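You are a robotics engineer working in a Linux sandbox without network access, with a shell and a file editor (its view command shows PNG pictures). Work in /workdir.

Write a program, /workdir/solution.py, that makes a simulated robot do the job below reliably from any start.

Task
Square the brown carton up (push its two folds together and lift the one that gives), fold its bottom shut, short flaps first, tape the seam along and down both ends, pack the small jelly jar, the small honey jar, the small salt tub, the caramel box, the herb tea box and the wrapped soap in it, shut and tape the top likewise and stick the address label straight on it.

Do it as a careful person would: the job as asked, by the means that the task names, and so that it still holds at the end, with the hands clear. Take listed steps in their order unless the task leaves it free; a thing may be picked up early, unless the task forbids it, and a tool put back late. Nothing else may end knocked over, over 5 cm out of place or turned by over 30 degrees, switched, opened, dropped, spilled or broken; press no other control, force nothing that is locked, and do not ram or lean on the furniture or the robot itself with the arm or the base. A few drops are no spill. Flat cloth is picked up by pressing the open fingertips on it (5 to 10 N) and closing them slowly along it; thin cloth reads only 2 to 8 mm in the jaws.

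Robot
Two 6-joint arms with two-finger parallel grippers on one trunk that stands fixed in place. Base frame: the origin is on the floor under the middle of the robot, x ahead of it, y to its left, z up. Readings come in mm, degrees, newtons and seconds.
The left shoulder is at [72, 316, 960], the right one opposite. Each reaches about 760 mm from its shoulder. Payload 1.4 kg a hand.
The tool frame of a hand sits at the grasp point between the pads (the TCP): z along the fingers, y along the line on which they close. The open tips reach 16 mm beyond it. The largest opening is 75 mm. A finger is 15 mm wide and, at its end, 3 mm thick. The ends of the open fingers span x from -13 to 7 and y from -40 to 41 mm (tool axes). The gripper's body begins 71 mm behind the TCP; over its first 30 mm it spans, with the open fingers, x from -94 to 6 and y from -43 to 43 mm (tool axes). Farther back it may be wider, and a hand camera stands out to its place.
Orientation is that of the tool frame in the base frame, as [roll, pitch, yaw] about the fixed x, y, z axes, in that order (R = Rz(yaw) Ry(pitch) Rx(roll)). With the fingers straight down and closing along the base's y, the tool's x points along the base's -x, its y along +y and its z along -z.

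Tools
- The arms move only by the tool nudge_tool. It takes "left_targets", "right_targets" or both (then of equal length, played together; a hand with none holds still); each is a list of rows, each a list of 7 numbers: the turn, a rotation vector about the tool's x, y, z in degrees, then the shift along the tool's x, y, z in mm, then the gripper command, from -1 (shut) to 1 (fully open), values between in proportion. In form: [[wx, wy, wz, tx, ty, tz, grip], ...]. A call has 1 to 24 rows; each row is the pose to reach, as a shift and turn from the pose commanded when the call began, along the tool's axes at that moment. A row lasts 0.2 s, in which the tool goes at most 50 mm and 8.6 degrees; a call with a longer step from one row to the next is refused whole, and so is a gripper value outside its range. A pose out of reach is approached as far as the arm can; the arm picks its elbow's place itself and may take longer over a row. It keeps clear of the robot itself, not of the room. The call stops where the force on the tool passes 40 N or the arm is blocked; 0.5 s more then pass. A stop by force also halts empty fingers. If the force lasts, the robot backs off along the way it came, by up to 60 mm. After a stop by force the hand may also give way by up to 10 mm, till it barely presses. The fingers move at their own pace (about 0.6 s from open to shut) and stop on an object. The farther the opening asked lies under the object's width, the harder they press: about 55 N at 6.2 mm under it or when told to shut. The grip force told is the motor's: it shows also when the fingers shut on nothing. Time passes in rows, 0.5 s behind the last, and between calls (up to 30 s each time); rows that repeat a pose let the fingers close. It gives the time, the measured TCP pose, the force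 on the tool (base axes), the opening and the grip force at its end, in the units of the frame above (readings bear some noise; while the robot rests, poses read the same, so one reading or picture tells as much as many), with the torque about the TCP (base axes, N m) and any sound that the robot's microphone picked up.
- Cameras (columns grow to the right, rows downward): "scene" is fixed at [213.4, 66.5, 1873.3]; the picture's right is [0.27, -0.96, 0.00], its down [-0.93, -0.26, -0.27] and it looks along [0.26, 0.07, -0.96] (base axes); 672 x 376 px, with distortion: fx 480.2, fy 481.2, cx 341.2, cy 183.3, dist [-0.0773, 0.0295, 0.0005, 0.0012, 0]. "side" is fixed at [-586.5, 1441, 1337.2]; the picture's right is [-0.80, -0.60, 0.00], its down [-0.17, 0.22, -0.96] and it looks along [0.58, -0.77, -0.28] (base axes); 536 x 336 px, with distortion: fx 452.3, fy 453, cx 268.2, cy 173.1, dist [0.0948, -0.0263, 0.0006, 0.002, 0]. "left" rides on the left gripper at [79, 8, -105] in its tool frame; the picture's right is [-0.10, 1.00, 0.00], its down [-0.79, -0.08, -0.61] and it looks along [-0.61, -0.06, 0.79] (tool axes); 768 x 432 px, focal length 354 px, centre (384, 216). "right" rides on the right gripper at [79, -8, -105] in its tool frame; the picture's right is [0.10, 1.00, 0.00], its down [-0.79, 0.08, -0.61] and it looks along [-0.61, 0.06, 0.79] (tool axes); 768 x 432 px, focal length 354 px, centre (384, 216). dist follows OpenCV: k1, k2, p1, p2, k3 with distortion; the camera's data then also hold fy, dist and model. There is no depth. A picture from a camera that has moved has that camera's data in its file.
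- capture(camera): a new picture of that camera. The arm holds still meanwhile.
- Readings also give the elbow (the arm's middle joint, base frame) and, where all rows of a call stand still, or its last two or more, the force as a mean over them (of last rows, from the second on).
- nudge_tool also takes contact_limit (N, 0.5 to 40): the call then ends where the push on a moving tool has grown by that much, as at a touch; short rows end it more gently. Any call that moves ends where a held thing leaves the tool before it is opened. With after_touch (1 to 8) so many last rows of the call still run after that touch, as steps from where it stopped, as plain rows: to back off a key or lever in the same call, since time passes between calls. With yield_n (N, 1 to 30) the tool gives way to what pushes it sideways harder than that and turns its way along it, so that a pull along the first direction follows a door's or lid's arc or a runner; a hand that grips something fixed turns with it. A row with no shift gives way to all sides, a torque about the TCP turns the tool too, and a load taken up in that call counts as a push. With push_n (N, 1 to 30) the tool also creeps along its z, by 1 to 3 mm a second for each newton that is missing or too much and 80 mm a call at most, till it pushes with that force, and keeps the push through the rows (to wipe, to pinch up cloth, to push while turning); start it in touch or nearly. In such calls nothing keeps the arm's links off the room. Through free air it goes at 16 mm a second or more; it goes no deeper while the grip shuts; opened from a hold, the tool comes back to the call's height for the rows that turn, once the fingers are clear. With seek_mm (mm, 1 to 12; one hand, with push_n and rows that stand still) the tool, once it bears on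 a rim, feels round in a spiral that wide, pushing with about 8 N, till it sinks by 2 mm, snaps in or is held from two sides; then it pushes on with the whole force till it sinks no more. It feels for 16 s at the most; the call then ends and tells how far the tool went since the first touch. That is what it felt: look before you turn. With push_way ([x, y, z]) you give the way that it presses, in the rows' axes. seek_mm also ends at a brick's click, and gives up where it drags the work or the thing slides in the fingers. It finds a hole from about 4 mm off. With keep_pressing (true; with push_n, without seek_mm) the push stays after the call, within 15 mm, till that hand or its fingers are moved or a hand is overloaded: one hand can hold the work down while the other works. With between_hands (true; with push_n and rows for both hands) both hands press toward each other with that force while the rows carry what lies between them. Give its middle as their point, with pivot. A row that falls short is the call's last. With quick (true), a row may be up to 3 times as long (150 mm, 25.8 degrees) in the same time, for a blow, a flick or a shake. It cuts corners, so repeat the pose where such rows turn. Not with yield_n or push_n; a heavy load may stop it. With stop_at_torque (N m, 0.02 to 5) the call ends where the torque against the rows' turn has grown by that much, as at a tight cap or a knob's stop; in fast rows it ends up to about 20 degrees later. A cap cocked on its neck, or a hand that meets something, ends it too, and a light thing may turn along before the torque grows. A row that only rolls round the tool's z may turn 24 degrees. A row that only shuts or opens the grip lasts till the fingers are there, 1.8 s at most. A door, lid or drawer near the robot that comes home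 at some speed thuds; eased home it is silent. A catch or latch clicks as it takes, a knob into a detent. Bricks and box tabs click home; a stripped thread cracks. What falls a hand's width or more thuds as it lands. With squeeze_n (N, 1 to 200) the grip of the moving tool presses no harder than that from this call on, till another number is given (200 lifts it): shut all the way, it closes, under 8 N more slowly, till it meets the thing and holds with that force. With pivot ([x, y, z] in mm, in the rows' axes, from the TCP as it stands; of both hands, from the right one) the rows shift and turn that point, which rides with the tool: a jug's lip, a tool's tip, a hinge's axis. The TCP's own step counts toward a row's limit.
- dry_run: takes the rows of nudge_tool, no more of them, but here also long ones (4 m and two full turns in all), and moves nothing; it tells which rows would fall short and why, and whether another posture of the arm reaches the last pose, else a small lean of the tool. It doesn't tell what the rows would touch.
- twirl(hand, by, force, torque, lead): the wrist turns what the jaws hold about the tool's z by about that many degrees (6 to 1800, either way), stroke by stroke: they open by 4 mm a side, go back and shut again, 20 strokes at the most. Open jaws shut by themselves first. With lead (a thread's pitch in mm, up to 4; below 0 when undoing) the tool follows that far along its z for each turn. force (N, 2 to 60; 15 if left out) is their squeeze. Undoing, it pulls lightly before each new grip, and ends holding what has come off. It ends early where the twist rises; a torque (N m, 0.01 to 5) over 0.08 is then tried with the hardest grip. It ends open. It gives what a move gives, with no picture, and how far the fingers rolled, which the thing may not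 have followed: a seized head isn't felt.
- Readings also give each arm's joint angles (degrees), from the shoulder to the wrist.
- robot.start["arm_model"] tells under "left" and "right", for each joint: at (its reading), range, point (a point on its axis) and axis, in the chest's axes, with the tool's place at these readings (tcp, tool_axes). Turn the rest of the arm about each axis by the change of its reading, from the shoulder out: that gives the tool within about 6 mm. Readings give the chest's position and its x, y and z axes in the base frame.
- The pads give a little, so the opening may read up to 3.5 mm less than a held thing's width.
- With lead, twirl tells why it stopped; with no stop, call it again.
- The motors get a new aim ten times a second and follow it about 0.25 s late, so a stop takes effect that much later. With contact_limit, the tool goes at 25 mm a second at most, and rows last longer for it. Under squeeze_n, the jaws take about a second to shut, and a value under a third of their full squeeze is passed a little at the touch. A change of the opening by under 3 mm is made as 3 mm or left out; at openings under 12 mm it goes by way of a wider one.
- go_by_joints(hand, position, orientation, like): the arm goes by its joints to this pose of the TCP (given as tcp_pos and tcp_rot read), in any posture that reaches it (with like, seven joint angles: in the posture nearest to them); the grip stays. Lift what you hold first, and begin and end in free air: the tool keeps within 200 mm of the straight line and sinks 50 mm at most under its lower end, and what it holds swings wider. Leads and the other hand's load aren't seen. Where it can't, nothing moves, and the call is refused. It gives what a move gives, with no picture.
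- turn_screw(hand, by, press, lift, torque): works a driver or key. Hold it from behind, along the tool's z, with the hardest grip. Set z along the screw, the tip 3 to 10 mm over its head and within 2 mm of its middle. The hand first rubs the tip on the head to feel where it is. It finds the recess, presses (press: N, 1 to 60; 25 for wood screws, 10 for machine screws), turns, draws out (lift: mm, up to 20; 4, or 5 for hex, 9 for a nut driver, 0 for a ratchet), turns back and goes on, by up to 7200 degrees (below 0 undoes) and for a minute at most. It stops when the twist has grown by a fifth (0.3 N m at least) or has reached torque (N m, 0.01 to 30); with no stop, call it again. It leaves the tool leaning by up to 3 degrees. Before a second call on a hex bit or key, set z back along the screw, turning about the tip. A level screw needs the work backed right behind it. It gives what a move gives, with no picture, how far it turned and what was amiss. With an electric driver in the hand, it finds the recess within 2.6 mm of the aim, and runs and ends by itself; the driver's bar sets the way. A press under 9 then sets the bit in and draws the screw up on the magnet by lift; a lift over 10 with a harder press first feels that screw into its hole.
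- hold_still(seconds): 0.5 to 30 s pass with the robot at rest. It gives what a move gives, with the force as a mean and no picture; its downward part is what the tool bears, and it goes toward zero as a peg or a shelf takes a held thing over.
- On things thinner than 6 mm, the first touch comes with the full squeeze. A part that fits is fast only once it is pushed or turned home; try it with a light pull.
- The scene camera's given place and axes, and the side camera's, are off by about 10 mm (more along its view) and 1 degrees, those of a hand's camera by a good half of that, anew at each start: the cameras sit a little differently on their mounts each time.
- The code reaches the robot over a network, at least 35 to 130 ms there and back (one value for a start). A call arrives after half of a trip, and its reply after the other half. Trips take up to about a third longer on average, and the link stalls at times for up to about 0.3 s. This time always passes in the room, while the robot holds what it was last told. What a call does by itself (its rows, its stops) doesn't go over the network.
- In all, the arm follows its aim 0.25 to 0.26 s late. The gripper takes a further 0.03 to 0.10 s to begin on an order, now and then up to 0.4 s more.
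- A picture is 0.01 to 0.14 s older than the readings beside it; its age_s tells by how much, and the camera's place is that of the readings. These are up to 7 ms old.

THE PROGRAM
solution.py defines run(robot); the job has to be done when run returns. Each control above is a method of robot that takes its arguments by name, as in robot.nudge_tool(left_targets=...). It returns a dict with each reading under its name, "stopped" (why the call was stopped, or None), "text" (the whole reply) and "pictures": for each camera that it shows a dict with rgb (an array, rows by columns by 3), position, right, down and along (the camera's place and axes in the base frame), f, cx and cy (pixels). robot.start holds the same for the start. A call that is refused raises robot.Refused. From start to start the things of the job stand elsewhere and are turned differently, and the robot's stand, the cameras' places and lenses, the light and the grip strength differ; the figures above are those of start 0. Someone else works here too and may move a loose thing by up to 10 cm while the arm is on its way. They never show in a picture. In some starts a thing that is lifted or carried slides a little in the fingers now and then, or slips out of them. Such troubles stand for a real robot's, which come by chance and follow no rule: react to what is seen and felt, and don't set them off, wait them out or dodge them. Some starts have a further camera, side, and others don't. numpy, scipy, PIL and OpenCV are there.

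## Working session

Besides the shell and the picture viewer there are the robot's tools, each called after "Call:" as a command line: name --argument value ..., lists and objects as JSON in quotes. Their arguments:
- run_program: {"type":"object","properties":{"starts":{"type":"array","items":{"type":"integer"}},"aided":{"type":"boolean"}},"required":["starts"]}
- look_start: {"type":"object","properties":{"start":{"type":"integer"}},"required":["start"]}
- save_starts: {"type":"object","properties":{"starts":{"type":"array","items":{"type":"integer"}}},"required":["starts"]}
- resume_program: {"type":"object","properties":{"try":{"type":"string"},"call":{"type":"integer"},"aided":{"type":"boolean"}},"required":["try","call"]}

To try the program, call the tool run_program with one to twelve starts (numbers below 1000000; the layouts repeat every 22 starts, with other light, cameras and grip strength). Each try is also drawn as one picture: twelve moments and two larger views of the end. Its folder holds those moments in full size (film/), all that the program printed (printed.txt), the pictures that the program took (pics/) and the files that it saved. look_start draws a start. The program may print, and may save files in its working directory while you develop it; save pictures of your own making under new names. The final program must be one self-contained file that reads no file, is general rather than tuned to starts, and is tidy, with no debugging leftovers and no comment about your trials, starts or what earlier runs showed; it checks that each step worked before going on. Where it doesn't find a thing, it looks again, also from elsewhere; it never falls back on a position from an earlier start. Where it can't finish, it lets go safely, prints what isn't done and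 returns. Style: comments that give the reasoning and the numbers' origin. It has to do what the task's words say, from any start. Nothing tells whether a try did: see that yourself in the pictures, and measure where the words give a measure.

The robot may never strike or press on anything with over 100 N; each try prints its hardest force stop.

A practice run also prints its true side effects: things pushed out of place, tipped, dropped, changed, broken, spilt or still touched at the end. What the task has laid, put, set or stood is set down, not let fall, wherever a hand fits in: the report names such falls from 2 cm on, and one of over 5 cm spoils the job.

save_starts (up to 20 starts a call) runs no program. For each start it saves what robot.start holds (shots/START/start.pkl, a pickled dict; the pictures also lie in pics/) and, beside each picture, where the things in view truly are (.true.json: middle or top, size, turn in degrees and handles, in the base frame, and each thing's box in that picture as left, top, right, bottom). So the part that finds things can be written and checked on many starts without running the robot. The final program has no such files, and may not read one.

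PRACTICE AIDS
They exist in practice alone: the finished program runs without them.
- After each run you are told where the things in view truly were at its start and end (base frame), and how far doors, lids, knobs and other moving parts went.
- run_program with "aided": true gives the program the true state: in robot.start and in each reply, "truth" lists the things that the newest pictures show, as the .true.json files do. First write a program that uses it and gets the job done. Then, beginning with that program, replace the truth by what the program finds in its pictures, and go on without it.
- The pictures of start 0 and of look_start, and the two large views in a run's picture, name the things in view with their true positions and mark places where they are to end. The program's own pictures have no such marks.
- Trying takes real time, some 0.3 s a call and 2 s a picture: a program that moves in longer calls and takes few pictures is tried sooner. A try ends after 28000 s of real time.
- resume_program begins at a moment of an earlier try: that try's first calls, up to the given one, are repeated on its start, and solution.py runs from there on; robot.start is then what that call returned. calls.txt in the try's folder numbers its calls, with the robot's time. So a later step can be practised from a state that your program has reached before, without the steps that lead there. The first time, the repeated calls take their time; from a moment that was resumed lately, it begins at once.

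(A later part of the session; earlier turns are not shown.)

```bash
cd /workdir; cat src/i_tape.py src/j_turn.py src/z_run.py
```

```text
# =====================================================================================
# Taping. The gun's axes: u from the handle to the roller, v toward the blade, w up as it lies.
# =====================================================================================
# The hand takes the handle from above with its camera toward the roller, leaning 20 degrees to clear the roll.
GUN_GRIP, GUN_GRIP_AT = frame(V(sind(20), 0, -cosd(20)), -Y), V(45, 0, -6)
ROLLER = V(235, -33, 0)
ROLLER_IN_HAND = (ROLLER - GUN_GRIP_AT) @ GUN_GRIP


def gun_axes(a, angle):
    """The gun upright, to be drawn along -a, with its handle `angle` over the level."""
    u, v = a * cosd(angle) - Z * sind(angle), a * sind(angle) + Z * cosd(angle)
    return np.c_[u, v, np.cross(u, v)]


def gun_hand(carton, along, over, angle):
    """The hand's pose with the roller's middle so far along the seam and so high over the top."""
    a = toward(carton.x[2])
    R = gun_axes(a, angle) @ GUN_GRIP
    return carton.top + a * along + Z * over - R @ ROLLER_IN_HAND, R


def gun_grip(x, grip=(GUN_GRIP_AT, GUN_GRIP)):
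    """The hand's pose on the gun as it lies at x."""
    return local(x, grip[0] + Z * Gun.AXIS), rot(Z, x[2]) @ grip[1]


def seize_gun(bot, grip):
    R, gun = bot.right, bot.gun
    for _ in range(4):
        p, A = gun_grip(gun.x, grip)
        bot.go(R, p + Z * 90, R.reaching(A, p + Z * 90), 1)
        if follow(bot, gun, None, R) > 20:
            continue
        p, A = gun_grip(gun.x, grip)
        if R.reach(p, A)[1] < -3:
            return False
        bot.play({R: R.plan([(p + Z * 35, A), (p + Z * 12,), (p,)], step=20)})
        if R.pose()[0][2] < p[2] + 8:
            bot.play({R: R.plan([(None, None, -1)], rows=6)}, squeeze_n=200)
            if 18 < R.gap < 28:
                balls = V(*[(u, 0, 0, 15) for u in (-50, -25, 0, 25, 50)], *[(*V(133, 25, 0) + c, 28) for c in ring(30, 0, 6)],
                          (235, -33, -16, 14), (235, -33, 16, 14), (195, -15, 0, 26), (90, -20, -24, 18), (140, -28, -24, 14))
                R.held = np.c_[(balls[:, :3] - grip[0]) @ grip[1], balls[:, 3]]
                R.load = 4.3, (V(105, 10, 0) - grip[0]) @ grip[1]
                bot.move(R, p + Z * 45, step=15)
                if R.gap > 18:
                    bot.things.remove(gun)
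                    bot.gun_home = gun.x.copy() if bot.gun_home is None else bot.gun_home
                    return True
                R.load = R.held = None
        bot.play({R: R.plan([(None, None, 1), (p + Z * 45,)])})
    raise Failed('the tape gun could not be picked up')


def lay_gun(bot, x, grip):
    R, (p, A) = bot.right, gun_grip(x, grip)
    if norm(R.aim[0] - p) > 150:
        bot.go(R, p + Z * 100, R.reaching(A, p + Z * 100))
    bot.play({R: R.plan([(p + Z * 40, A), (p + Z * 15,), (p + Z * 2,)], step=20)})
    R.load = R.held = None
    bot.move(R, p, rows=2)
    bot.move(R, grip=1)
    bot.play({R: R.plan([(p + Z * 40,), (p + Z * 90, R.reaching(A, p + Z * 90))], step=25)})
    bot.gun.x = x
    bot.things.append(bot.gun)


def rate_gun(bot, xs, grip):
    """The merit of these places of the gun for a grip: the hand's room and reach."""
    ps, As = (V(*part) for part in zip(*[gun_grip(x, grip) for x in xs]))
    return bot.rate(bot.right, ps[:, None] + V(0 * Z, 45 * Z), As[:, None], 75, bot.obstacles(bot.gun), room=10)


def shift_gun(bot, goal):
    """Moves the gun with the camera toward the handle's end. That grip is of no use for taping, but reaches farther."""
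    grips = [(V(u, 0, -6), frame(V(sind(lean), 0, -cosd(lean)), Y)) for u in (42, 20, 0) for lean in (20, 30, 40)]
    for _ in range(3):
        grip = max(grips, key=lambda g: rate_gun(bot, (bot.gun.x, goal), g).min() + 0.1 * g[0][0])
        clear_for(bot, bot.right, [gun_grip(x, grip) for x in (bot.gun.x, goal)])
        if seize_gun(bot, grip):
            return lay_gun(bot, goal, grip)
    raise Failed('the tape gun is out of reach')


def gun_rim(x):
    return local(x, np.r_[grid((-55, 0, 55), (-12, 12), [30]), ring(55, 30) + V(133, 22, 0), grid([245], (-45, 0), [30])])


def make_gun_handy(bot):
    """Moves the gun if it crowds the carton's places, or if the wrist's roll doesn't allow the taping grip on it."""
    gun, zone = bot.gun, [block(local(x, 0 * X), (125, 95, 99), rot(Z, x[2])) for x in bot.places.values()]
    if distance(gun_rim(gun.x), zone).min() > 10 and min(bot.right.reach(p + Z * rise, A)[1] for p, A in [gun_grip(gun.x)]
                                                         for rise in (0, 45)) > 2:
        return
    xs = gun.x + grid(np.arange(-140, 61, 10), np.arange(-165, 61, 15), np.arange(-15, 46, 5))
    rims = V(*map(gun_rim, xs))
    room = np.minimum(distance(rims, bot.obstacles(gun)).min(1), distance(rims, zone).min(1) - 15)
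    merit = np.minimum(rate_gun(bot, xs, (GUN_GRIP_AT, GUN_GRIP)), 17) * 3 + 2 * np.minimum(room, 15) \
        - 0.05 * norm((xs - gun.x) * V(1, 1, 3))
    shift_gun(bot, xs[merit.argmax()])


def return_gun(bot):
    """Sees that the gun lies where it was first taken from, well within 5 cm and 30 degrees. The parcel makes way."""
    gun, carton, home, ends = bot.gun, bot.carton, Gun(bot.gun_home), V((0, 0, 0), (120, 0, 0))
    for _ in range(3 * (home.x is not None)):
        watch(bot, bot.right)
        follow(bot, gun, None, bot.right)
        if norm(local(gun.x, ends) - local(home.x, ends)).max() < 25:
            return
        if min(distance(corners(part), home.blocks()).min() for part in carton.blocks()) < 12 \
                or distance(gun_rim(home.x), carton.blocks()).min() < 12:
            if not bot.shut:
                break
            xs = carton.x[:3] + grid(np.arange(-105, 31, 15), np.arange(0, 181, 15), [0])
            room = rate_room(xs, rim(114, 79, 30), home.blocks() + bot.obstacles(carton, gun)[1:], 35)
            room -= 0.1 * norm(xs - carton.x[:3]) + np.maximum(0, bot.edge + 140 - xs[:, 0])
            shift_parcel(bot, xs[room.argmax()], 20)
        shift_gun(bot, home.x)


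def take_gun(bot):
    for _ in range(3):
        make_gun_handy(bot)
        clear_for(bot, bot.right, [gun_grip(bot.gun.x)])
        if seize_gun(bot, (GUN_GRIP_AT, GUN_GRIP)):
            return lift(bot, bot.right, height=60)
    raise Failed('the tape gun is out of reach')


def put_gun(bot):
    lay_gun(bot, bot.gun.x, (GUN_GRIP_AT, GUN_GRIP))


def beside_gun(bot, spots, Rs, gap, force, strokes):
    """Of all these places for the left fingertips and tool axes, the pair that leaves the gun most room.

    strokes: the gun's poses with their pushes. The controller minds the arms as commanded, that is, bent by their pushes.
    """
    L, R = bot.arms
    a = toward(bot.carton.x[2])
    qs = [R.reach(*gun_hand(bot.carton, *pose))[0] for pose, _ in strokes]
    bent = [arm_balls(1, q + R.deflection(q, (a * push[0] + Z * push[1], ROLLER_IN_HAND)), 24) for q, (_, push) in zip(qs, strokes)]
    spots, Rs = np.repeat(spots, len(Rs), 0), np.tile(Rs, (len(spots), 1, 1))
    merit = bot.rate(L, (spots - Rs @ TIP)[:, None] + V(0 * Z, 40 * Z), Rs[:, None], gap, bot.obstacles(bot.carton),
                     other=[np.concatenate(part) for part in zip(*map(R.balls, qs))])
    merit += -20 * Rs[:, 2, 2] - 6 * np.arange(len(spots)) / len(spots)

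    def apart(i):
        q = L.reach(spots[i] - Rs[i] @ TIP, Rs[i])[0]
        middles, radii = arm_balls(-1, q + L.deflection(q, (-force * Z, TIP)), gap)
        return min((norm(middles[:, None] - m) - radii[:, None] - r).min() for m, r in bent)

    best = max(merit.argsort()[-60:], key=lambda i: merit[i] + min(apart(i), 45))
    LOG('beside', merit[best], apart(best), spots[best], Rs[best][:, 2])
    return spots[best], Rs[best]


def hold_shut(bot):
    """The left fingertips press one long flap each down, near the near end, and come together as the flaps sink."""
    L, carton = bot.left, bot.carton
    az = carton.x[2]
    Rs = V(*[frame(toward(az + skew) * sind(lean) - Z * cosd(lean), toward(az + skew + 90))
             for skew in (0, -15, 15, -30) for lean in (20, 30, 40, 50)])
    spot, A = beside_gun(bot, carton.top - toward(az) * V([60], [75]), Rs, 50, 20,
                         (((END - 16, 12, 80), (0, -11)), ((45, 12, 85), (0, -11))))
    bot.go(L, spot + Z * 70, A, 1, point=TIP)
    bot.play({L: L.plan([(spot + Z * height, None, opening(gap), -Z * force) for height, gap, force in
                         ((40, 75, 2), (28, 72, 7), (18, 65, 10), (10, 55, 13), (3, 48, 16), (0, 44, 20))], TIP, rows=2)})
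    carton.expect(left=90, right=90, far=90, near=90)
    if L.at(TIP)[2] > spot[2] + 10:
        raise Failed('the long flaps do not lie flat')


def roller(bot):
    """Where the roller's middle is: along the seam, to its left, and over the top."""
    return (bot.right.at(ROLLER_IN_HAND) - bot.carton.top) @ rot(Z, bot.carton.x[2])


def swing(bot, *poses):
    """Takes the roller through free air by way of these poses: along the seam, over the top, the handle's angle."""
    L, R = bot.arms
    plans = {R: R.plan([(p + A @ ROLLER_IN_HAND, A, None, 0 * X) for pose in poses for p, A in [gun_hand(bot.carton, *pose)]],
                       ROLLER_IN_HAND, step=15)}
    bot.play({**plans, L: L.plan([(None, None, None, Z * L.pushing[2])], TIP, rows=2)})
    if R.adrift:
        bot.anchor(R)


def guide(bot, pose, push):
    """Takes the roller to a pose with a push (along the seam, up). Tells how far it is off."""
    L, R, a = bot.left, bot.right, toward(bot.carton.x[2])
    p, A = gun_hand(bot.carton, *pose)

    def answer(force):  # the left hand takes most of the level push, which would tip the carton
        return L.plan([(None, None, None, Z * L.pushing[2] - 0.7 * force * LEVEL)], TIP, rows=2)

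    bot.creep(R, [(p + A @ ROLLER_IN_HAND, A, None, a * push[0] + Z * push[1])], ROLLER_IN_HAND,
              answer if L.pushing[2] < -5 else None, most=np.hypot(norm(push), 4.5), rows=2, rolling=True, slack=4)
    if R.adrift:  # a stop also ends the left hand's hold
        swing(bot, pose - 25 * push / (norm(push) + 1e-6))
        raise Failed('the tape gun was blocked')
    return norm(roller(bot) - V(pose[0], 0, pose[1]))


def roll(bot, path, push, cut=0):
    """Lands the roller on a face, presses it along a path of poses and lifts it off. Tells how much deeper the face lay.

    On so soft an arm one newton throws the roller 15 mm, so it touches before it pushes, and rounds no edge while it does.
    With `cut`, the handle is tilted on by so much at the end, which sets the blade on the tape.
    """
    path, inward, full, bot.heard = V(*path), np.r_[unit(V(*push)), 0], norm(V(*push)), ''
    poses = [pose for old, new in zip(path, path[1:]) for pose in
             np.linspace(old, new, 2 + int(norm((new - old) * V(1, 1, 2)) / 21))[1:]]
    poses += [path[-1] + Z * cut * share for share in (0.5, 1) if cut]

    def depth():
        return (roller(bot)[::2] - path[0, :2]) @ inward[:2]

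    for strength, skip in ((1, 0), (1.15, 7), (1.3, 14)):  # a roller that lands on an edge doesn't roll
        first = path[0] + (path[1] - path[0]) * skip / norm((path[1] - path[0])[:2])
        guide(bot, first - inward * 14, 0 * X)
        for deeper, force in ((6, 0.3), (6, 0.3), (5, 0.5), (0, 0.2 * full), (0, 0.55 * full)):
            guide(bot, first + inward * (depth() + deeper), inward * force)
        for pose in [first] + poses:
            for _ in range(3):  # where it lags, the push along its way grows; where it sinks, it has left the face
                face = np.clip(depth(), -25, 20)
                error = guide(bot, pose + inward * face, inward * full * strength)
                if error < 11 or depth() > 22:
                    break
            if error > 22 or depth() > 22:
                break
        rolled = (error <= 22 and depth() <= 22 or pose is poses[-1]) and 'rip' in bot.heard
        if rolled and not cut:  # the face is felt best under a light touch, which bends nothing
            guide(bot, pose + inward * face, inward * 0.5)
            face = np.clip(depth(), -14, 14)
        swing(bot, pose + inward * face, pose + inward * (min(face, 0) - 10))
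        if rolled:
            return face
        swing(bot, pose - inward * 25, path[0] - inward * 25)
    raise Failed('the tape did not take')


def brace(bot):
    """The left hand presses on the top, clear of the gun, so that the carton stands the push on its near wall."""
    L, carton = bot.left, bot.carton
    _, a, n, _ = carton.placed(carton.x)
    Rs = V(*[leaning(tilt, carton.x[2] + az, carton.x[2] + camera) for tilt in (20, 30, 40) for az in (-80, -60, -40, -20, 0)
             for camera in range(90, 271, 30)])
    spot, A = beside_gun(bot, carton.top + grid((0, 10), (20, 0, 40), [0]) @ V(n, a, Z), Rs, 0, 18,
                         (((-END, -16, 38), (0, 0)), ((-END, -16, 38), (10, 0)), ((-END, DOWN, 60), (0, 0))))
    bot.go(L, spot + Z * 35, A, -1, point=TIP)
    bot.play({L: L.plan([(spot, None, None, -2 * Z), (None, None, None, -18 * Z)], TIP, rows=3)})


END = LONG / 2 + CARD + 12  # the roller's middle when it bears on an end wall
DOWN = -58  # the tape is to go 50 mm down each end


def tape(bot):
    """Draws one strip up the far wall, along the seam and down the near wall, and cuts it there.

    Tape comes off the roll, with a rip, only where the roller presses: with 11 N on the springy flaps, 8 N on a wall.
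    It is drawn round an edge if the roller skips no more than about 45 mm there.
    """
    L, R, carton = bot.left, bot.right, bot.carton
    hold_shut(bot)
    bot.go(R, *gun_hand(carton, END + 20, 25, 65))
    swing(bot, (END + 18, -30, 80), (END + 18, DOWN, 96))
    carton.x[:2] -= toward(carton.x[2])[:2] * roll(bot, ((END, DOWN, 96), (END, -10, 90)), (-8, 0))
    gt(bot)
    swing(bot, (END + 8, 20, 86), (END - 12, 28, 84))
    sunk = Y * roll(bot, ((92, 12, 82), (56, 12, 82)), (0, -11))
    lift(bot, L, height=50)
    rest(bot, L)
    sunk += Y * roll(bot, V((58, 12, 78), (0, 12, 65), (-50, 12, 52), (-99, 12, 45)) - sunk, (0, -11))
    gt(bot)
    swing(bot, *V((-END + 4, 23, 42), (-END - 14, 14, 40), (-END - 14, -13, 38)) - sunk)
    brace(bot)
    roll(bot, V((-END, -13, 38), (-END, DOWN, 38)) - sunk, (9, 0), cut=22)
    gt(bot)
    swing(bot, (-END - 32, DOWN + 10, 52))


def warmth(warm, green, bright):
    return np.clip(warm, 0, 1)


def peek(bot):
    """A picture of the far wall, which faces away from all cameras but one that the right hand holds out."""
    R, carton = bot.right, bot.carton
    _, a, n, _ = carton.placed(carton.x)
    Rs = V(*[tool(ahead, aside, spin) for ahead in (10, 25, 40) for aside in (0, 20, 40) for spin in (60, 80, 100)])
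    ps = carton.top + grid((130, 170, 210), (-190, -150, -110), (40, 90)) @ V(a, n, Z)
    ps, Rs = np.repeat(ps, len(Rs), 0), np.tile(Rs, (len(ps), 1, 1))
    sight = unit(carton.top + a * LONG / 2 - Z * 30 - ps - Rs @ V(79, -8, -105))
    # The fingers hide the lower half of the picture, so the wall is to lie near this ray, which is in its upper half.
    aim = np.degrees(np.arccos((sight * (Rs @ unit(V(-0.42, 0, 0.91)))).sum(1)))
    best = (bot.rate(R, ps[:, None], Rs[:, None], 75, bot.obstacles(), 25, False) - 60 * sight @ a - np.maximum(aim - 10, 0)).argmax()
    bot.go(R, ps[best], Rs[best], 1)
    return bot.look(R)


def bare(bot):
    """The number of places on the seam and on the end walls that show no tape.

    Tape is at least 0.1 warmer than the card beside it, in any light. Half of that will do, in any one view.
    """
    carton, views = bot.carton, [peek(bot)]
    watch(bot, *bot.arms)
    follow(bot, carton, None, *bot.arms)
    views += [bot.look(camera) for camera in (None, *bot.arms)]
    turn, count = rot(Z, carton.x[2]), 0
    places = [(X * along, Z) for along in range(-90, 91, 20)]
    places += [(X * end * (LONG / 2 + CARD) - Z * down, X * end) for end in (1, -1) for down in (18, 34)]
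    log = []
    for place, normal in places:
        points, contrasts = carton.top + (place + grid([0], np.arange(-60, 61, 4), [0])) @ turn.T, [0]
        for view in views:
            values, seen = view.sample(view.map(warmth), points)
            if (seen[:19].all() or seen[12:].all()) and unit(view.eye - points[15]) @ turn @ normal > 0.15:
                contrasts.append((np.median(values[12:19]) - np.percentile(values[seen], 20)) / FULL)
        count += max(contrasts) < 0.05
        log.append(int(100 * max(contrasts)))
    LOG('   tape', *log)
    return count


def seal(bot, place):
    """Tapes the folded flaps, with another strip if the first has left gaps."""
    L, R = bot.arms
    for _ in range(3):
        shove(bot, place)
        take_gun(bot)
        follow(bot, bot.carton, None, L)
        try:
            tape(bot)
        except Failed as trouble:
            LOG('   ! taping:', trouble)
        lift(bot, L, height=50)
        rest(bot, L)
        put_gun(bot)
        recognise(bot, bot.carton, Carton(np.r_[bot.carton.x[:4], 88, 88, 51, 51], bot.carton.state))
        if not bare(bot):
            bot.shut = bot.carton.state == 'upright'
            return
    raise Failed('the tape does not cover the seam and its ends')
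# =====================================================================================
# Turning the carton over. On its flaps it offers nothing to grip, so it is pinched by its long walls
# and rolled onto its far end. The fingers' backs are slippery: the right hand bears it with the edge
# of a pad, and the left fingertip only backs that up. On end, it is taken by a flap.
# =====================================================================================
PAD = V(-3, -37.5, 16)  # the end of the right hand's outer pad
SQUEEZE = 6.0  # from about 9 N on, the soft arms twist aside
# The pinch, 30 mm from the top and the near end, as the carton rolls over the flaps' edge: how far along the
# seam from the carton's middle, how high, and how far the right hand leans back. It turns with the carton at first.
ROLL = ((-80, 149, 58), (-78, 175, 54), (-72, 205, 45), (-62, 231, 30), (-45, 250, 12), (-10, 245, 10), (25, 232, 10),
        (55, 215, 10), (75, 200, 10), (88, 187, 10))


def backing_axes(bot):
    """The left tool's axes against the seam. It leans well into its wall and stays beside what the carton sweeps."""
    x, turn = bot.carton.x, rot(Z, bot.carton.x[2])
    Rs = V(*[rot(z, spin) @ frame(z, Y) for tilt in (45, 55, 65) for az in range(-90, -39, 10) for spin in range(0, 360, 20)
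             for z in [toward(az) * sind(tilt) - Z * cosd(tilt)]])
    spots = local(x, [(along, HALF + off, height) for along, height, _ in ROLL[::3] for off in (0, 25)])
    swept = block(local(x, 150 * Z), (250, HALF, 200), turn)
    merit = bot.rate(bot.left, spots - (turn @ Rs @ TIP)[:, None], (turn @ Rs)[:, None], 0, fixtures(bot) + [swept], 12, other=((), ()))
    return Rs[(merit - 20 * Rs[:, 1, 2]).argmax()]


def bearing(x, along, height, lean, off):
    """The right pad's place and the tool axes. The pad bites while it is within about 40 degrees of the wall."""
    return (local(x, (along, -HALF - off, height)),
            rot(Z, x[2]) @ frame(Y * sind(40) + (X * sind(lean) - Z * cosd(lean)) * cosd(40), Y))


def first_pinch(carton):
    p, R = bearing(carton.x, *ROLL[0], 10)
    return p - R @ PAD, R


def tip_over(bot):
    L, R, carton = bot.left, bot.right, bot.carton
    backing = backing_axes(bot)

    def ways(along, height, lean, off=0, force=0):
        turn = rot(Z, carton.x[2])
        # Pushing a little higher, the left finger keeps its side from sagging.
        return {L: (local(carton.x, (along, HALF + off, height + 6)), turn @ backing, -1, -force * turn[:, 1]),
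                R: (*bearing(carton.x, along, height, lean, off), 1, force * turn[:, 1])}

    def pinch(*step):
        ran = bot.play({arm: arm.plan([way], point, rows=3) for (arm, way), point in zip(ways(*step).items(), (TIP, PAD))})
        return ran and abs(norm(L.at(TIP) - R.at(PAD)) - 2 * (HALF + step[3])) < 25

    for _ in range(4):
        for (arm, way), point in zip(ways(*ROLL[0], 24).items(), (TIP, PAD)):
            bot.go(arm, *way[:3], point=point)
        if follow(bot, carton, None, L, R) < 15:
            break
    for off, force in ((10, 0), (-1, 0), (0, 2), (0, SQUEEZE)):
        pinch(*ROLL[0], off, force)
    for along, height, lean in ROLL:
        if not pinch(along, height, lean, 0, SQUEEZE):
            break
    for step in ((height, lean, 0, 2), (height + 3, lean, 0), (height + 20, lean + 10, 25)):
        pinch(along, *step)
    recognise(bot, Carton((*local(carton.x, X * 66)[:2], carton.x[2], 90, 0, 0, 0, 0), 'on end'), carton)


def turn_over(bot):
    for _ in range(6):
        if bot.carton.state == 'upright':
            return
        if bot.carton.state == 'on flaps':
            shove(bot, bot.places['bottom'] + 12 * X)  # nearer, the hand's camera meets the robot's body
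            tip_over(bot)
        elif stand(bot, bot.right, bot.places['packing'], 'upright'):
            let_go(bot, bot.right)
            recognise(bot, bot.carton)
    raise Failed('the carton could not be turned over')
# =====================================================================================
# The job
# =====================================================================================
def shut_bottom(bot):
    stand_on_flaps(bot)
    fold(bot)


def shut_top(bot):
    slide(bot, bot.places['folding top'] - 4 * Z)
    fold(bot)


STEPS = (('finding the things', lambda bot: survey(bot, look_round(bot))),
         ('squaring the carton up', square_up),
         ('folding its bottom shut', shut_bottom),
         ('taping the bottom', lambda bot: seal(bot, bot.places['bottom'])),
         ('turning the carton over', turn_over),
         ('packing it', pack),
         ('folding its top shut', shut_top),
         ('taping the top', lambda bot: seal(bot, bot.places['top'])),
         ('sticking the label on', stick_label),
         ('putting the tape gun back', return_gun))


def let_go_of_all(bot):
    """Ends all pushes, sets down what the hands hold, and draws them off whatever they touch."""
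    bot.move_both(*[(*arm.pose(), None, 0 * X) for arm in bot.arms], rows=4)
    for arm in bot.arms:
        if arm.held is not None and arm.load:
            if bot.gun not in bot.things and arm is bot.right:
                put_gun(bot)
            else:
                put_aside(bot, arm, packing_zone(bot))
        else:
            bot.move(arm, grip=max(arm.grip, opening(30)))
            back = arm.aim[0] - arm.aim[1][:, 2] * 60
            bot.move(arm, back, arm.reaching(arm.aim[1], back), step=20)


def attempt(bot, step):
    """Runs a step, and tells what kept it from being done."""
    try:
        step(bot)
    except (Failed, bot.robot.Refused) as trouble:
        return str(trouble)


def run(robot):
    bot = Bot(robot)
    for i, (_, step) in enumerate(STEPS):
        if trouble := attempt(bot, step):
            print(f'Stopped: {trouble}. Not done: ' + ', '.join(name for name, _ in STEPS[i:]) + '.')
            attempt(bot, let_go_of_all)
            attempt(bot, return_gun)
            break
    attempt(bot, rest)
```

```bash
cd /workdir; cat src/g_open.py src/f_carry.py
```

```text
# =====================================================================================
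# Making room, squaring the carton up and standing it on its top flaps
# =====================================================================================
def fixtures(bot):
    return bot.obstacles(bot.carton, *bot.items)


def flap_grip(carton, side=-1):
    """Where and how the left hand holds the near short flap, or the right hand the right long one.

    It leans along the flap, so that it can do so before and after a quarter turn, and holds so far
    toward one corner that the fingers' flared roots stay clear of the flap at the other.
    """
    flap, off, lean = (1, 43, 35) if side < 0 else (3, 15, 15)
    middle, _, axes = carton.panels(carton.x)[1][flap]
    run, reach, face = axes.T
    return middle + reach * 31 - run * off, frame(-reach * cosd(lean) - run * sind(lean), -side * face)


def flap_way(carton, side):
    """The poses by which the open fingers go onto the flap. Where that is level, they come down in front of it."""
    (grip, R), out = flap_grip(carton, side), carton.placed(carton.x)[3]
    if out[2] > 0.5:
        return [(grip + out * 55, R), (grip, R)]
    return [(grip + out * 32 + Z * height, R) for height in (130, 70, 10)] + [(grip, R)]


def rate_flap_ways(bot, cartons, blocks):
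    ways = [flap_way(carton, -1) for carton in cartons]
    return rate_poses(bot, bot.left, sum(ways, []), 45, blocks).reshape(len(cartons), -1).min(-1)


def rate_poses(bot, arm, poses, gap, blocks):
    """The merit of single poses (TCP, tool axes), where a want of room or reach counts threefold."""
    ps, Rs = (V(*part)[:, None] for part in zip(*poses))
    merit = bot.rate(arm, ps, Rs, gap, blocks, other=((), ()))
    return merit + 2 * np.minimum(merit - 20, 0)


def rate_room(xs, points, blocks, enough):
    gaps = V(*[distance(local(x, points), blocks).min() for x in xs])
    return np.minimum(gaps, enough) + 10 * np.minimum(gaps - 12, 0)


def choose_places(bot):
    """Where the carton stands for each piece of work.

    For taping, the seam has to run at about -32 degrees: then the gun reaches both ends and the left hand still fits
    beside it. Each place is the one near the best for the arms that the board, the feeder and the table's edge leave.
    """
    L, R, blocks = bot.left, bot.right, bot.obstacles(bot.carton, bot.gun, *bot.items)
    xs, bot.places = grid(np.arange(420, 541, 10), np.arange(-155, 41, 10), (-28, -32, -36, -40)), {}
    free = rate_room(xs, rim(130, 82, 40), blocks[1:], 30) - 0.6 * np.maximum(0, bot.edge + 100 - xs[:, 0])

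    def choose(work, best, *ratings):
        merit = free - 0.12 * norm((xs - best) * V(1, 1, 6)) + sum(ratings)
        bot.places[work] = xs[merit.argmax()]

    def rate(arm, pose, gap):
        return rate_poses(bot, arm, map(pose, cartons), gap, blocks)

    for end, state, best in (('bottom', 'on flaps', (470, -45, -32)), ('top', 'upright', (500, -55, -32))):
        cartons = [Carton((*x, 90, 0, 0, 0, 0), state) for x in xs]
        in_the_way = np.maximum(0, 0.08 * xs[:, 1] - xs[:, 2] - 29)  # beyond that line, the left arm is in the gun's way
        choose(end, best, -3 * in_the_way, rate(R, lambda c: gun_hand(c, END + 15, DOWN, 96), 24),
               rate(R, lambda c: gun_hand(c, -END, DOWN, 38), 24), rate(R, first_pinch, 75) * (end == 'bottom'))
        choose('folding ' + end, bot.places[end], rate(L, flap_grip, 20), rate(L, sweep_end, 75))
    choose('packing', (460, 5, -32), rate(L, flap_grip, 20), 0.3 * rate(R, lambda c: flap_grip(c, 1), 20))


def standing_zone(bot):
    """What the carton sweeps as it is swung round at its places."""
    return [block(local(x, 0 * X), (125, 125, 99), rot(Z, turn)) for x in bot.places.values() for turn in (0, 30, 60)]


def choose_flat_place(bot):
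    """Where the sheet is squared up: both hands get at its folds, and then the left one at a flap."""
    L, R, blocks = bot.left, bot.right, fixtures(bot)
    xs = grid(np.arange(420, 541, 15), np.arange(-125, 41, 15), (-114, -106, -98, -90, -82))
    merit = rate_room(xs, np.r_[rim(185, 127, 10), rim(140, 90, 10)], blocks[1:], 25) - 0.06 * norm((xs - V(470, -70, -98)) * V(1, 1, 3))
    merit -= np.maximum(0, bot.edge + 70 + 185 * abs(cosd(xs[:, 2])) - xs[:, 0])
    for arm, A, at, gap in ((L, tool(5, -35), (-205, 0, 25), 0), (R, tool(5), (205, 0, 25), 0),
                            (R, tool(25, -10), (10, 0, 142), 0), (R, tool(22, 35), (-70, 0, 125), 75)):
        poses = [(local(x, at + rot(Z, 90) @ A @ -TIP), rot(Z, x[2] + 90) @ A) for x in xs]
        merit += rate_poses(bot, arm, poses, gap, blocks)
    tubes = [Carton((*local(x, -75 * X)[:2], x[2] + 3, 90, 0, 0, 0, 0), 'lying') for x in xs]
    bot.flat_place = xs[(merit + 1.5 * rate_flap_ways(bot, tubes, blocks)).argmax()]


def drag_way(bot):
    """Poses of the sheet from where it lies to its place, bent round what stands in the way."""
    t, blocks = np.linspace(0, 1, 9)[:, None], fixtures(bot)[1:]
    straight = bot.carton.x + (bot.flat_place - bot.carton.x) * t

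    def merit(bend):
        room = V(*[distance(local(x, rim(185, 127, 10)), blocks).min() for x in straight + 4 * t * (1 - t) * bend])
        return np.minimum(room, 15).sum() - 0.1 * norm(bend * V(1, 1, 3))

    return straight + 4 * t * (1 - t) * max(grid((-50, -25, 0, 25), (-40, 0, 40), (-10, 0, 10)), key=merit)


def work_zone(bot, way):
    """Where no goods may stand: the sheet's way, the hands at its folds, and the carton as it is swung round."""
    zone = [block(local(x, 0 * X), (190, 132, 99), rot(Z, x[2])) for x in way]
    zone.append(block(local(bot.flat_place, (-35, 0, 0)), (265, 135, 99), rot(Z, bot.flat_place[2])))
    zone.append(block(local(bot.flat_place, (-185, -200, 0)), (55, 100, 99), rot(Z, bot.flat_place[2])))
    return zone + standing_zone(bot)


def make_room(bot):
    zone = work_zone(bot, drag_way(bot))
    for _ in range(12):
        items = [item for item in bot.items if distance(item.p, zone) < 30]
        if not items:
            return
        set_aside(bot, easiest(bot, items), zone)


def tow(bot, way, spots, press, pull):
    """Slides the carton through nine poses under two fingertips, which press and pull with these forces on its spots."""
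    paths = V(*[local(x, spots) for x in way]).swapaxes(0, 1)
    for arm, path in zip(bot.arms, paths):
        Rs = V(*[tool(ahead, 12 * arm.side, yaw=yaw * arm.side) for ahead in range(0, 50, 10) for yaw in (0, 20)])
        merit = bot.rate(arm, path[None] - (Rs @ TIP)[:, None], Rs[:, None], 0, fixtures(bot)) - 10 * Rs[:, 0, 2]
        bot.go(arm, path[0] + Z * 50, Rs[merit.argmax()], -1, point=TIP)
    if follow(bot, bot.carton, None, *bot.arms) > 25:
        return
    bot.move_both(*[(path[0] + Z * 5,) for path in paths], point=TIP, step=20)
    bot.move_both(*[(path[0], None, None, -press * Z) for path in paths], point=TIP, rows=2)
    for i in (*range(1, 9), 8, 8):
        pulls = unit(paths[:, i] - paths[:, i - 1] + 1e-6) * pull * (i < 8)
        bot.play({arm: arm.steer((path[i], None, None, along - press * Z), most=press + 4, rows=2, rolling=True, slack=4)
                  for arm, path, along in zip(bot.arms, paths, pulls)})
    bot.move_both(*[(arm.at(TIP), None, None, -Z) for arm in bot.arms], point=TIP, rows=2)
    bot.move_both(*[(path[-1] + Z * 70, None, None, 0 * X) for path in paths], point=TIP, rows=4)
    bot.carton.x[:3] = (way[0] + 3 * way[-1]) / 4


def drag(bot):
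    """Slides the sheet to its place. The table holds it back with 0.3 of what bears on it."""
    for enough in (22, 22, 30, 45, 60):
        watch(bot, *bot.arms)
        follow(bot, bot.carton, None, *bot.arms)
        if norm((bot.carton.x - bot.flat_place) * V(1, 1, 3)) < enough:
            return
        make_room(bot)
        tow(bot, drag_way(bot), V((-85, -25, 12), (85, -25, 13)), 5, 1.6)
    raise Failed('the flat carton could not be slid into reach')


def shift_parcel(bot, place, within):
    """Slides the full, taped carton to this place. The fingertips bear beyond the ends of the label."""
    carton = bot.carton
    for _ in range(4):
        if astray(carton, place) < within:
            return
        height = carton.top[2] - TABLE
        tow(bot, np.linspace(carton.x[:3], place, 9), V((-85, 25, height), (80, -25, height)), 8, 3.3)
        watch(bot, *bot.arms)
        follow(bot, carton, None, *bot.arms)
    raise Failed('the parcel could not be slid into place')


CAP = V(-3, -10, 2)  # where a corner of the carton sits between the open fingers


def open_tube(bot, most):
    """Pushes the folds together and lifts the right one, which gives, up and over. Tells whether it gave.

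    The folds are round and only give when the left finger bears low on its fold and the right one high.
    The left finger is the stop; the right one pushes along the diagonal, ever less as the tube opens.
    """
    L, R, sheet = bot.left, bot.right, bot.carton
    for _ in range(3):
        a, yaw = toward(sheet.x[2]), sheet.x[2] + 90
        stop = sheet.p - a * 185
        bot.go(L, stop - a * 22 + Z * 50, tool(5, -35, yaw=yaw), -1, point=TIP)
        bot.go(R, stop + a * 392 + Z * 50, tool(5, yaw=yaw), -1, point=TIP)
        if follow(bot, sheet, None, L, R) < 8:
            break
    a = toward(sheet.x[2])
    stop = sheet.p - a * 185

    def corner(angle):
        return stop + a * (LONG + SHORT * cosd(angle)) + Z * (CARD + SHORT * sind(angle))

    def push(angle, force, offset, left_axes=None, right_axes=None, point=TIP):
        diagonal = unit(stop - corner(angle)) * force
        return bot.play({L: L.plan([(None, left_axes, None, -diagonal * LEVEL - Z)], TIP, rows=4),
                         R: R.plan([(corner(angle) + offset, right_axes, None, diagonal)], point, rows=4)})

    def raise_fold(angle, force):
        ran = push(angle, force, 4 * a - 10 * Z, tool(5, -max(35, angle - 62), yaw=yaw), tool(5 + angle / 5, -angle / 10, yaw=yaw))
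        return ran and abs(norm(L.at(TIP) - R.at(TIP)) - norm(corner(angle) - stop) - 6) < 20

    bot.move_both((stop - a * 15 + Z * 5,), (stop + a * 385 + Z * 2,), point=TIP, rows=3)
    bot.move_both((stop - a * 3 + Z * 5, None, None, 3 * a - 2 * Z),
                  (stop + a * 373 + Z * 2, None, None, -3 * a - Z), point=TIP, rows=3)
    bot.move_both((None, None, None, 12 * a - 3 * Z), (None, None, None, -12 * a - Z), point=TIP, rows=3)
    bot.move(R, stop + a * 373 + Z * 25, force=-12 * a, point=TIP, rows=3)
    if not (all(bot.move_both((None, None, None, force * a - 3 * Z), (None, None, None, -force * a), point=TIP, rows=2)
                for force in np.linspace(12, most, 4)[1:])
            and all(raise_fold(*step) for step in ((13, 18), (22, 14), (32, 12), (45, 9), (60, 7)))):
        bot.move_both(*[(arm.at(TIP), None, None, 0 * X) for arm in bot.arms], point=TIP, rows=4)
        lift(bot, L, R)
        return False
    for step in ((75, 5), (90, 4), (100, 3)):
        raise_fold(*step)
    # The card springs back to about 50 degrees. From there the open fingers cap the corner and press it right over.
    bot.play({R: R.plan([(corner(angle) + 4 * a - 10 * Z, None, None, 0 * X) for angle in (85, 70, 55, 40)]
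                        + [(corner(40) + 30 * a + 40 * Z,)], TIP, step=15)})
    bot.move(R, corner(48) + 30 * a + 40 * Z, tool(15, 35, yaw=yaw), 1, point=CAP)
    bot.move(R, corner(48) + 4 * a + 4 * Z, point=CAP, step=15)
    for angle, force in ((60, 5), (75, 4), (90, 3)):
        push(angle, force, 4 * a + 4 * Z, point=CAP)
    bot.play({L: L.plan([(None, None, None, a - Z)], TIP, rows=4),
              R: R.plan([(corner(105) + 4 * a + 4 * Z, None, None, -a - 7 * Z)], CAP, rows=4)})
    clear = stop - a * 90 + Z * 130
    bot.move(L, clear, L.reaching(tool(5, -30, yaw=yaw), clear, point=TIP), force=0 * X, point=TIP)
    bot.play({R: R.plan([(corner(angle) + 4 * a + 4 * Z, tool(22, 35, yaw=yaw), None, -8 * Z) for angle in (120, 135)],
                        CAP, step=10)})
    bot.call('hold_still', seconds=15)  # the creases take a set with time
    bot.play({R: R.plan([(corner(angle) + 4 * a + 4 * Z, None, None, 0 * X) for angle in (120, 105, 90)]
                        + [(corner(85) + 50 * a + 60 * Z,)], CAP, step=10)})
    recognise(bot, Carton((*(stop + a * (LONG / 2 + 12))[:2], sheet.x[2], 80, 0, 0, 0, 0), 'lying'), sheet)
    return bot.carton is not sheet


def square_up(bot):
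    choose_places(bot)
    make_gun_handy(bot)
    choose_flat_place(bot)
    LOG('places', bot.flat_place, *bot.places.values(), bot.gun.x.round(), bot.gun_home)
    for most in (24, 22, 26, 24):  # newtons; the creases differ, and much more counts as a blocked arm
        drag(bot)
        if open_tube(bot, most):
            return
    raise Failed('the carton did not open')


def seize_flap(bot, arm):
    carton = bot.carton
    watch(bot, bot.other(arm), where=ASIDE)
    for _ in range(3):
        hover(bot, carton, lambda: {arm: flap_way(carton, arm.side)[0]}, 0.2, also=[bot.other(arm)])
        *way, grip = flap_way(carton, arm.side)
        if bot.play({arm: arm.plan(way)}) and bot.move(arm, *grip, step=12):
            bot.play({arm: arm.plan([(None, None, -1)])}, squeeze_n=200)
            if 1 < arm.gap < 8:
                return
        let_go(bot, arm)
    raise Failed('the flap was missed')


def let_go(bot, arm):
    """Opens the fingers on a flap and draws them off it."""
    bot.move(arm, grip=0, force=0 * X)
    clear = arm.aim[0] + bot.carton.placed(bot.carton.x)[3] * 50
    bot.move(arm, clear, arm.reaching(arm.aim[1], clear), step=25)


def stand(bot, arm, place, state):
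    """The hand takes a flap and swings the carton to this place, with the flaps at work on top. It keeps its hold."""
    seize_flap(bot, arm)
    carton = bot.carton
    (grip, R), middle = flap_grip(carton, arm.side), carton.placed(carton.x)[0]
    arm.load = 1.2, R.T @ (middle - grip)
    goal = Carton(np.r_[place, carton.x[3:]], state)
    turn, ways = rotvec(flap_grip(goal, arm.side)[1] @ R.T), []
    end, bulk = goal.placed(goal.x)[0], np.concatenate(carton.parts(carton.x)) - middle
    for t in np.linspace(0, 1, 6):
        T = rv(turn * t)
        p = (middle + (end - middle) * t) * LEVEL + Z * (TABLE + 25 - 15 * t - (bulk @ T[2]).min())
        ways.append((p + T @ (grip - middle), T @ R))
    swung = bot.play({arm: arm.plan(ways, step=25, turn=5)})
    arm.load = None
    if swung and arm.gap > 1:
        bot.move(arm, end + T @ (grip - middle) - Z * 3, step=8)
        bot.move(arm, *arm.pose())  # wherever it has come down, the hand neither carries nor presses it
        bot.things[0] = bot.carton = goal
        return True
    bot.move(arm, grip=0)
    bot.move(arm, arm.aim[0] - arm.aim[1][:, 2] * 45, step=15)
    recognise(bot, carton, goal)
    return False


def push_off(bot):
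    """Where the lying carton leaves the left hand no room before the robot's body, its left end is pushed ahead."""
    L, carton = bot.left, bot.carton
    for _ in range(3):
        q = L.reach(*(V(*part) for part in zip(*flap_way(carton, -1))))[0]
        lack = 12 - (distance(L.balls(q, 45)[0], bot.room[:1]) - L.balls(q, 45)[1]).min()
        if lack < 4:
            return
        middle, a, _, out = carton.placed(carton.x)
        edge = middle - a * 90 + out * (RIM['n'] + FLAP) + Z * (HALF - 10)  # of the upper long flap
        bot.go(L, edge + out * 25 + Z * 50, tool(15), -1, point=TIP)
        bot.move(L, edge + out * 25, point=TIP, step=25)
        bot.creep(L, [(edge + out * (6 - (lack + 6) * t), None, None, 0 * X) for t in (0, .5, 1, 1)], most=4)
        bot.play({L: L.plan([(edge + out * 25, None, None, 0 * X), (edge + out * 25 + Z * 90,)], TIP)})
        follow(bot, carton, None, *bot.arms)


def stand_on_flaps(bot):
    """Ends with the near flap in the left hand. Folding turns the carton by about 4 degrees, which is allowed for."""
    place = bot.places['folding bottom'] - 4 * Z
    for _ in range(3):
        if bot.carton.state != 'lying':
            return slide(bot, place)
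        push_off(bot)
        if stand(bot, bot.left, place, 'on flaps'):
            return
    raise Failed('the carton could not be stood up')


def slide(bot, place):
    """The left hand takes the near flap and slides the carton to this place, which takes up to 5 N when it is full."""
    L, carton = bot.left, bot.carton
    seize_flap(bot, L)
    for _ in range(4):
        change = place - carton.x[:3]
        if norm(change * V(1, 1, 4)) < 20:
            return
        (p, R), middle = L.pose(), carton.p
        bot.creep(L, [(middle + change * LEVEL * t + T @ (p - middle), T @ R, None, 0 * X)
                      for t in np.linspace(0, 1, 3 + int(norm(change * V(1, 1, 4)) / 15))[1:]
                      for T in [rot(Z, change[2] * t)]], 0 * X, most=8, rows=2)
        bot.move(L, *L.pose(), force=0 * X)
        carton.x[:3] = place
        follow(bot, carton, None, bot.right)
# =====================================================================================
# Carrying the goods
# =====================================================================================
PINCH = V(-3, 0, 6)  # the middle of what the pads touch in a shallow grip
DEPTH = 15.0  # how far under a thing's top that point goes


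def grips(item):
    """Tool axes that close level on the item: from all sides, leaning about the closing line."""
    headings = np.arange(0, 360, 15) if item.round else item.x[2] + np.arange(0, 360, 90)
    return np.array([tool(lean, yaw=h) for h in headings for lean in (0, -10, 10, -20, 20, 30, 40, 50)])


def rate_grips(bot, arm, item, Rs, p):
    """The merit of coming down with these tool axes on the item as it would stand at p."""
    tcps = (p + Z * (item.size[2] - DEPTH) - Rs @ PINCH)[:, None] + V(0 * Z, 65 * Z)
    merit = bot.rate(arm, tcps, Rs[:, None], 75, bot.obstacles(item), 8, False, weight=3)
    return merit + 12 * (-Rs[:, 2, 2] - 1)


def width_in(item, R):
    return item.size[1] if item.round else abs(R[:, 1] @ rot(Z, item.x[2])) @ item.size


def take(bot, arm, item, choose):
    """Picks the item up with the tool axes that choose() gives for it as it stands."""
    for _ in range(4):
        R, yaw = choose(), item.x[2]
        bot.go(arm, item.p + Z * (item.size[2] + 55), R, 1, point=PINCH)
        if follow(bot, item, arm) > 25 or not item.round and abs(wrap(item.x[2] - yaw, 90)) > 20:
            continue
        R = R if item.round else rot(Z, wrap(item.x[2] - yaw, 90)) @ R
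        p, width = item.p + Z * (item.size[2] - DEPTH), width_in(item, R)
        bot.play({arm: arm.plan([(p + Z * 40, R), (p + Z * 15,), (p,)], PINCH, step=20)})
        if arm.at(PINCH)[2] < p[2] + 8:  # otherwise a finger stands on something
            # Thin cartons are spoilt by a hard grip; glass is heavier and takes more.
            bot.play({arm: arm.plan([(None, None, -1)])}, squeeze_n=25 if item.round else 12)
            if abs(arm.gap - width + 1) < 6:
                arm.load = item.weight, PINCH + R.T @ Z * (DEPTH - item.size[2] / 2)
                arm.held, item.grasp = V((*(PINCH + R.T @ Z * (27 + DEPTH - item.size[2])), 27)), (R, item.x[2])
                bot.move(arm, p + Z * 80, point=PINCH, step=25)
                if arm.gap > width - 8:
                    bot.things.remove(item)
                    item.holder = arm
                    return
                arm.load = arm.held = None
        bot.play({arm: arm.plan([(None, None, 1), (p + Z * 80,)], PINCH)})
    raise Failed(f'the {item.name} could not be picked up')


def put(bot, arm, item, p, R, rise=70):
    """Sets the held item down at p with the tool at R. If it slips out on the way, it is looked for."""
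    width, grip = width_in(item, item.grasp[0]), p + Z * (item.size[2] - DEPTH)
    bot.go(arm, grip + Z * rise, R, point=PINCH)
    if arm.gap > width - 8:
        bot.play({arm: arm.plan([(grip + Z * 15,)], PINCH, step=25) + arm.plan([(grip,)], PINCH, rows=1)})
    held = arm.gap > width - 8
    arm.load = arm.held = item.holder = None
    bot.play({arm: arm.plan([(None, None, opening(min(75, width + 12)))])}, squeeze_n=200)
    bot.move(arm, grip + Z * rise, point=PINCH, step=25)
    item.x = V(p[0], p[1], item.grasp[1] + heading(R @ item.grasp[0].T @ X))
    bot.things.append(item)
    if not held:
        look_for(bot, item, [], [arm])


def hand_for(bot, item):
    return bot.left if item.round else bot.right


def easiest(bot, items):
    """Of these items the one that leaves the hand most room, or a neighbour that has to go first."""
    def merit(item):
        return rate_grips(bot, hand_for(bot, item), item, grips(item), item.p).max()

    best = max(items, key=merit)
    if merit(best) > 12:
        return best
    return max([item for item in bot.items if item in bot.things and norm(item.p - best.p) < 110], key=merit)


def free_spot(bot, item, zone):
    """A place outside the zone where the upright hand reaches the item well."""
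    spots = grid(np.arange(max(bot.edge + 60, 290), 620, 15), np.arange(bot.fence + 85, 660, 15), [TABLE])
    out = norm((spots - base(hand_for(bot, item).side)) * LEVEL)
    room, zone = distance(spots + Z * 30, bot.obstacles(item)), zone + hand_zone(bot.right, [gun_grip(bot.gun.x)])
    merit = np.minimum(room, 85) + np.minimum(distance(spots, zone) - 40, 0) * 3 - 0.02 * norm(spots - item.p) \
        - np.maximum(out - 450, 0) * 0.5 - np.maximum(270 - out, 0)
    return spots[merit.argmax()]


def best_turn(bot, arm, item, R, spot):
    """The merit of setting the item down there from this grip, and the tool axes that do it best."""
    turns = np.arange(-90, 91, 15)
    Rs = rv(turns[:, None] * Z) @ R
    merit = rate_grips(bot, arm, item, Rs, spot) - 0.02 * abs(turns)
    return merit.max(), Rs[merit.argmax()]


def put_aside(bot, arm, zone):
    item = next(item for item in bot.items if item.holder is arm)
    spot = free_spot(bot, item, zone)
    put(bot, arm, item, spot, best_turn(bot, arm, item, item.grasp[0], spot)[1])


def set_aside(bot, item, zone):
    arm, spot = hand_for(bot, item), free_spot(bot, item, zone)

    def choose():
        Rs = grips(item)
        merit = rate_grips(bot, arm, item, Rs, item.p)
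        return Rs[max(merit.argsort()[-10:], key=lambda i: merit[i] + best_turn(bot, arm, item, Rs[i], spot)[0])]

    take(bot, arm, item, choose)
    put_aside(bot, arm, zone)


def hand_zone(arm, poses):
    """Where goods would be in the way of the open hand at these poses."""
    return [block(middle * LEVEL + Z * TABLE, (radius, radius, 99)) for pose in poses
            for middle, radius in zip(*arm.balls(arm.reach(*pose)[0], 75)) if middle[2] - radius < TABLE + 70]


def clear_for(bot, arm, poses):
    zone = hand_zone(arm, poses)
    for item in bot.items:
        if zone and item in bot.things and distance(item.p, zone) < 28:
            set_aside(bot, item, zone + standing_zone(bot))
```

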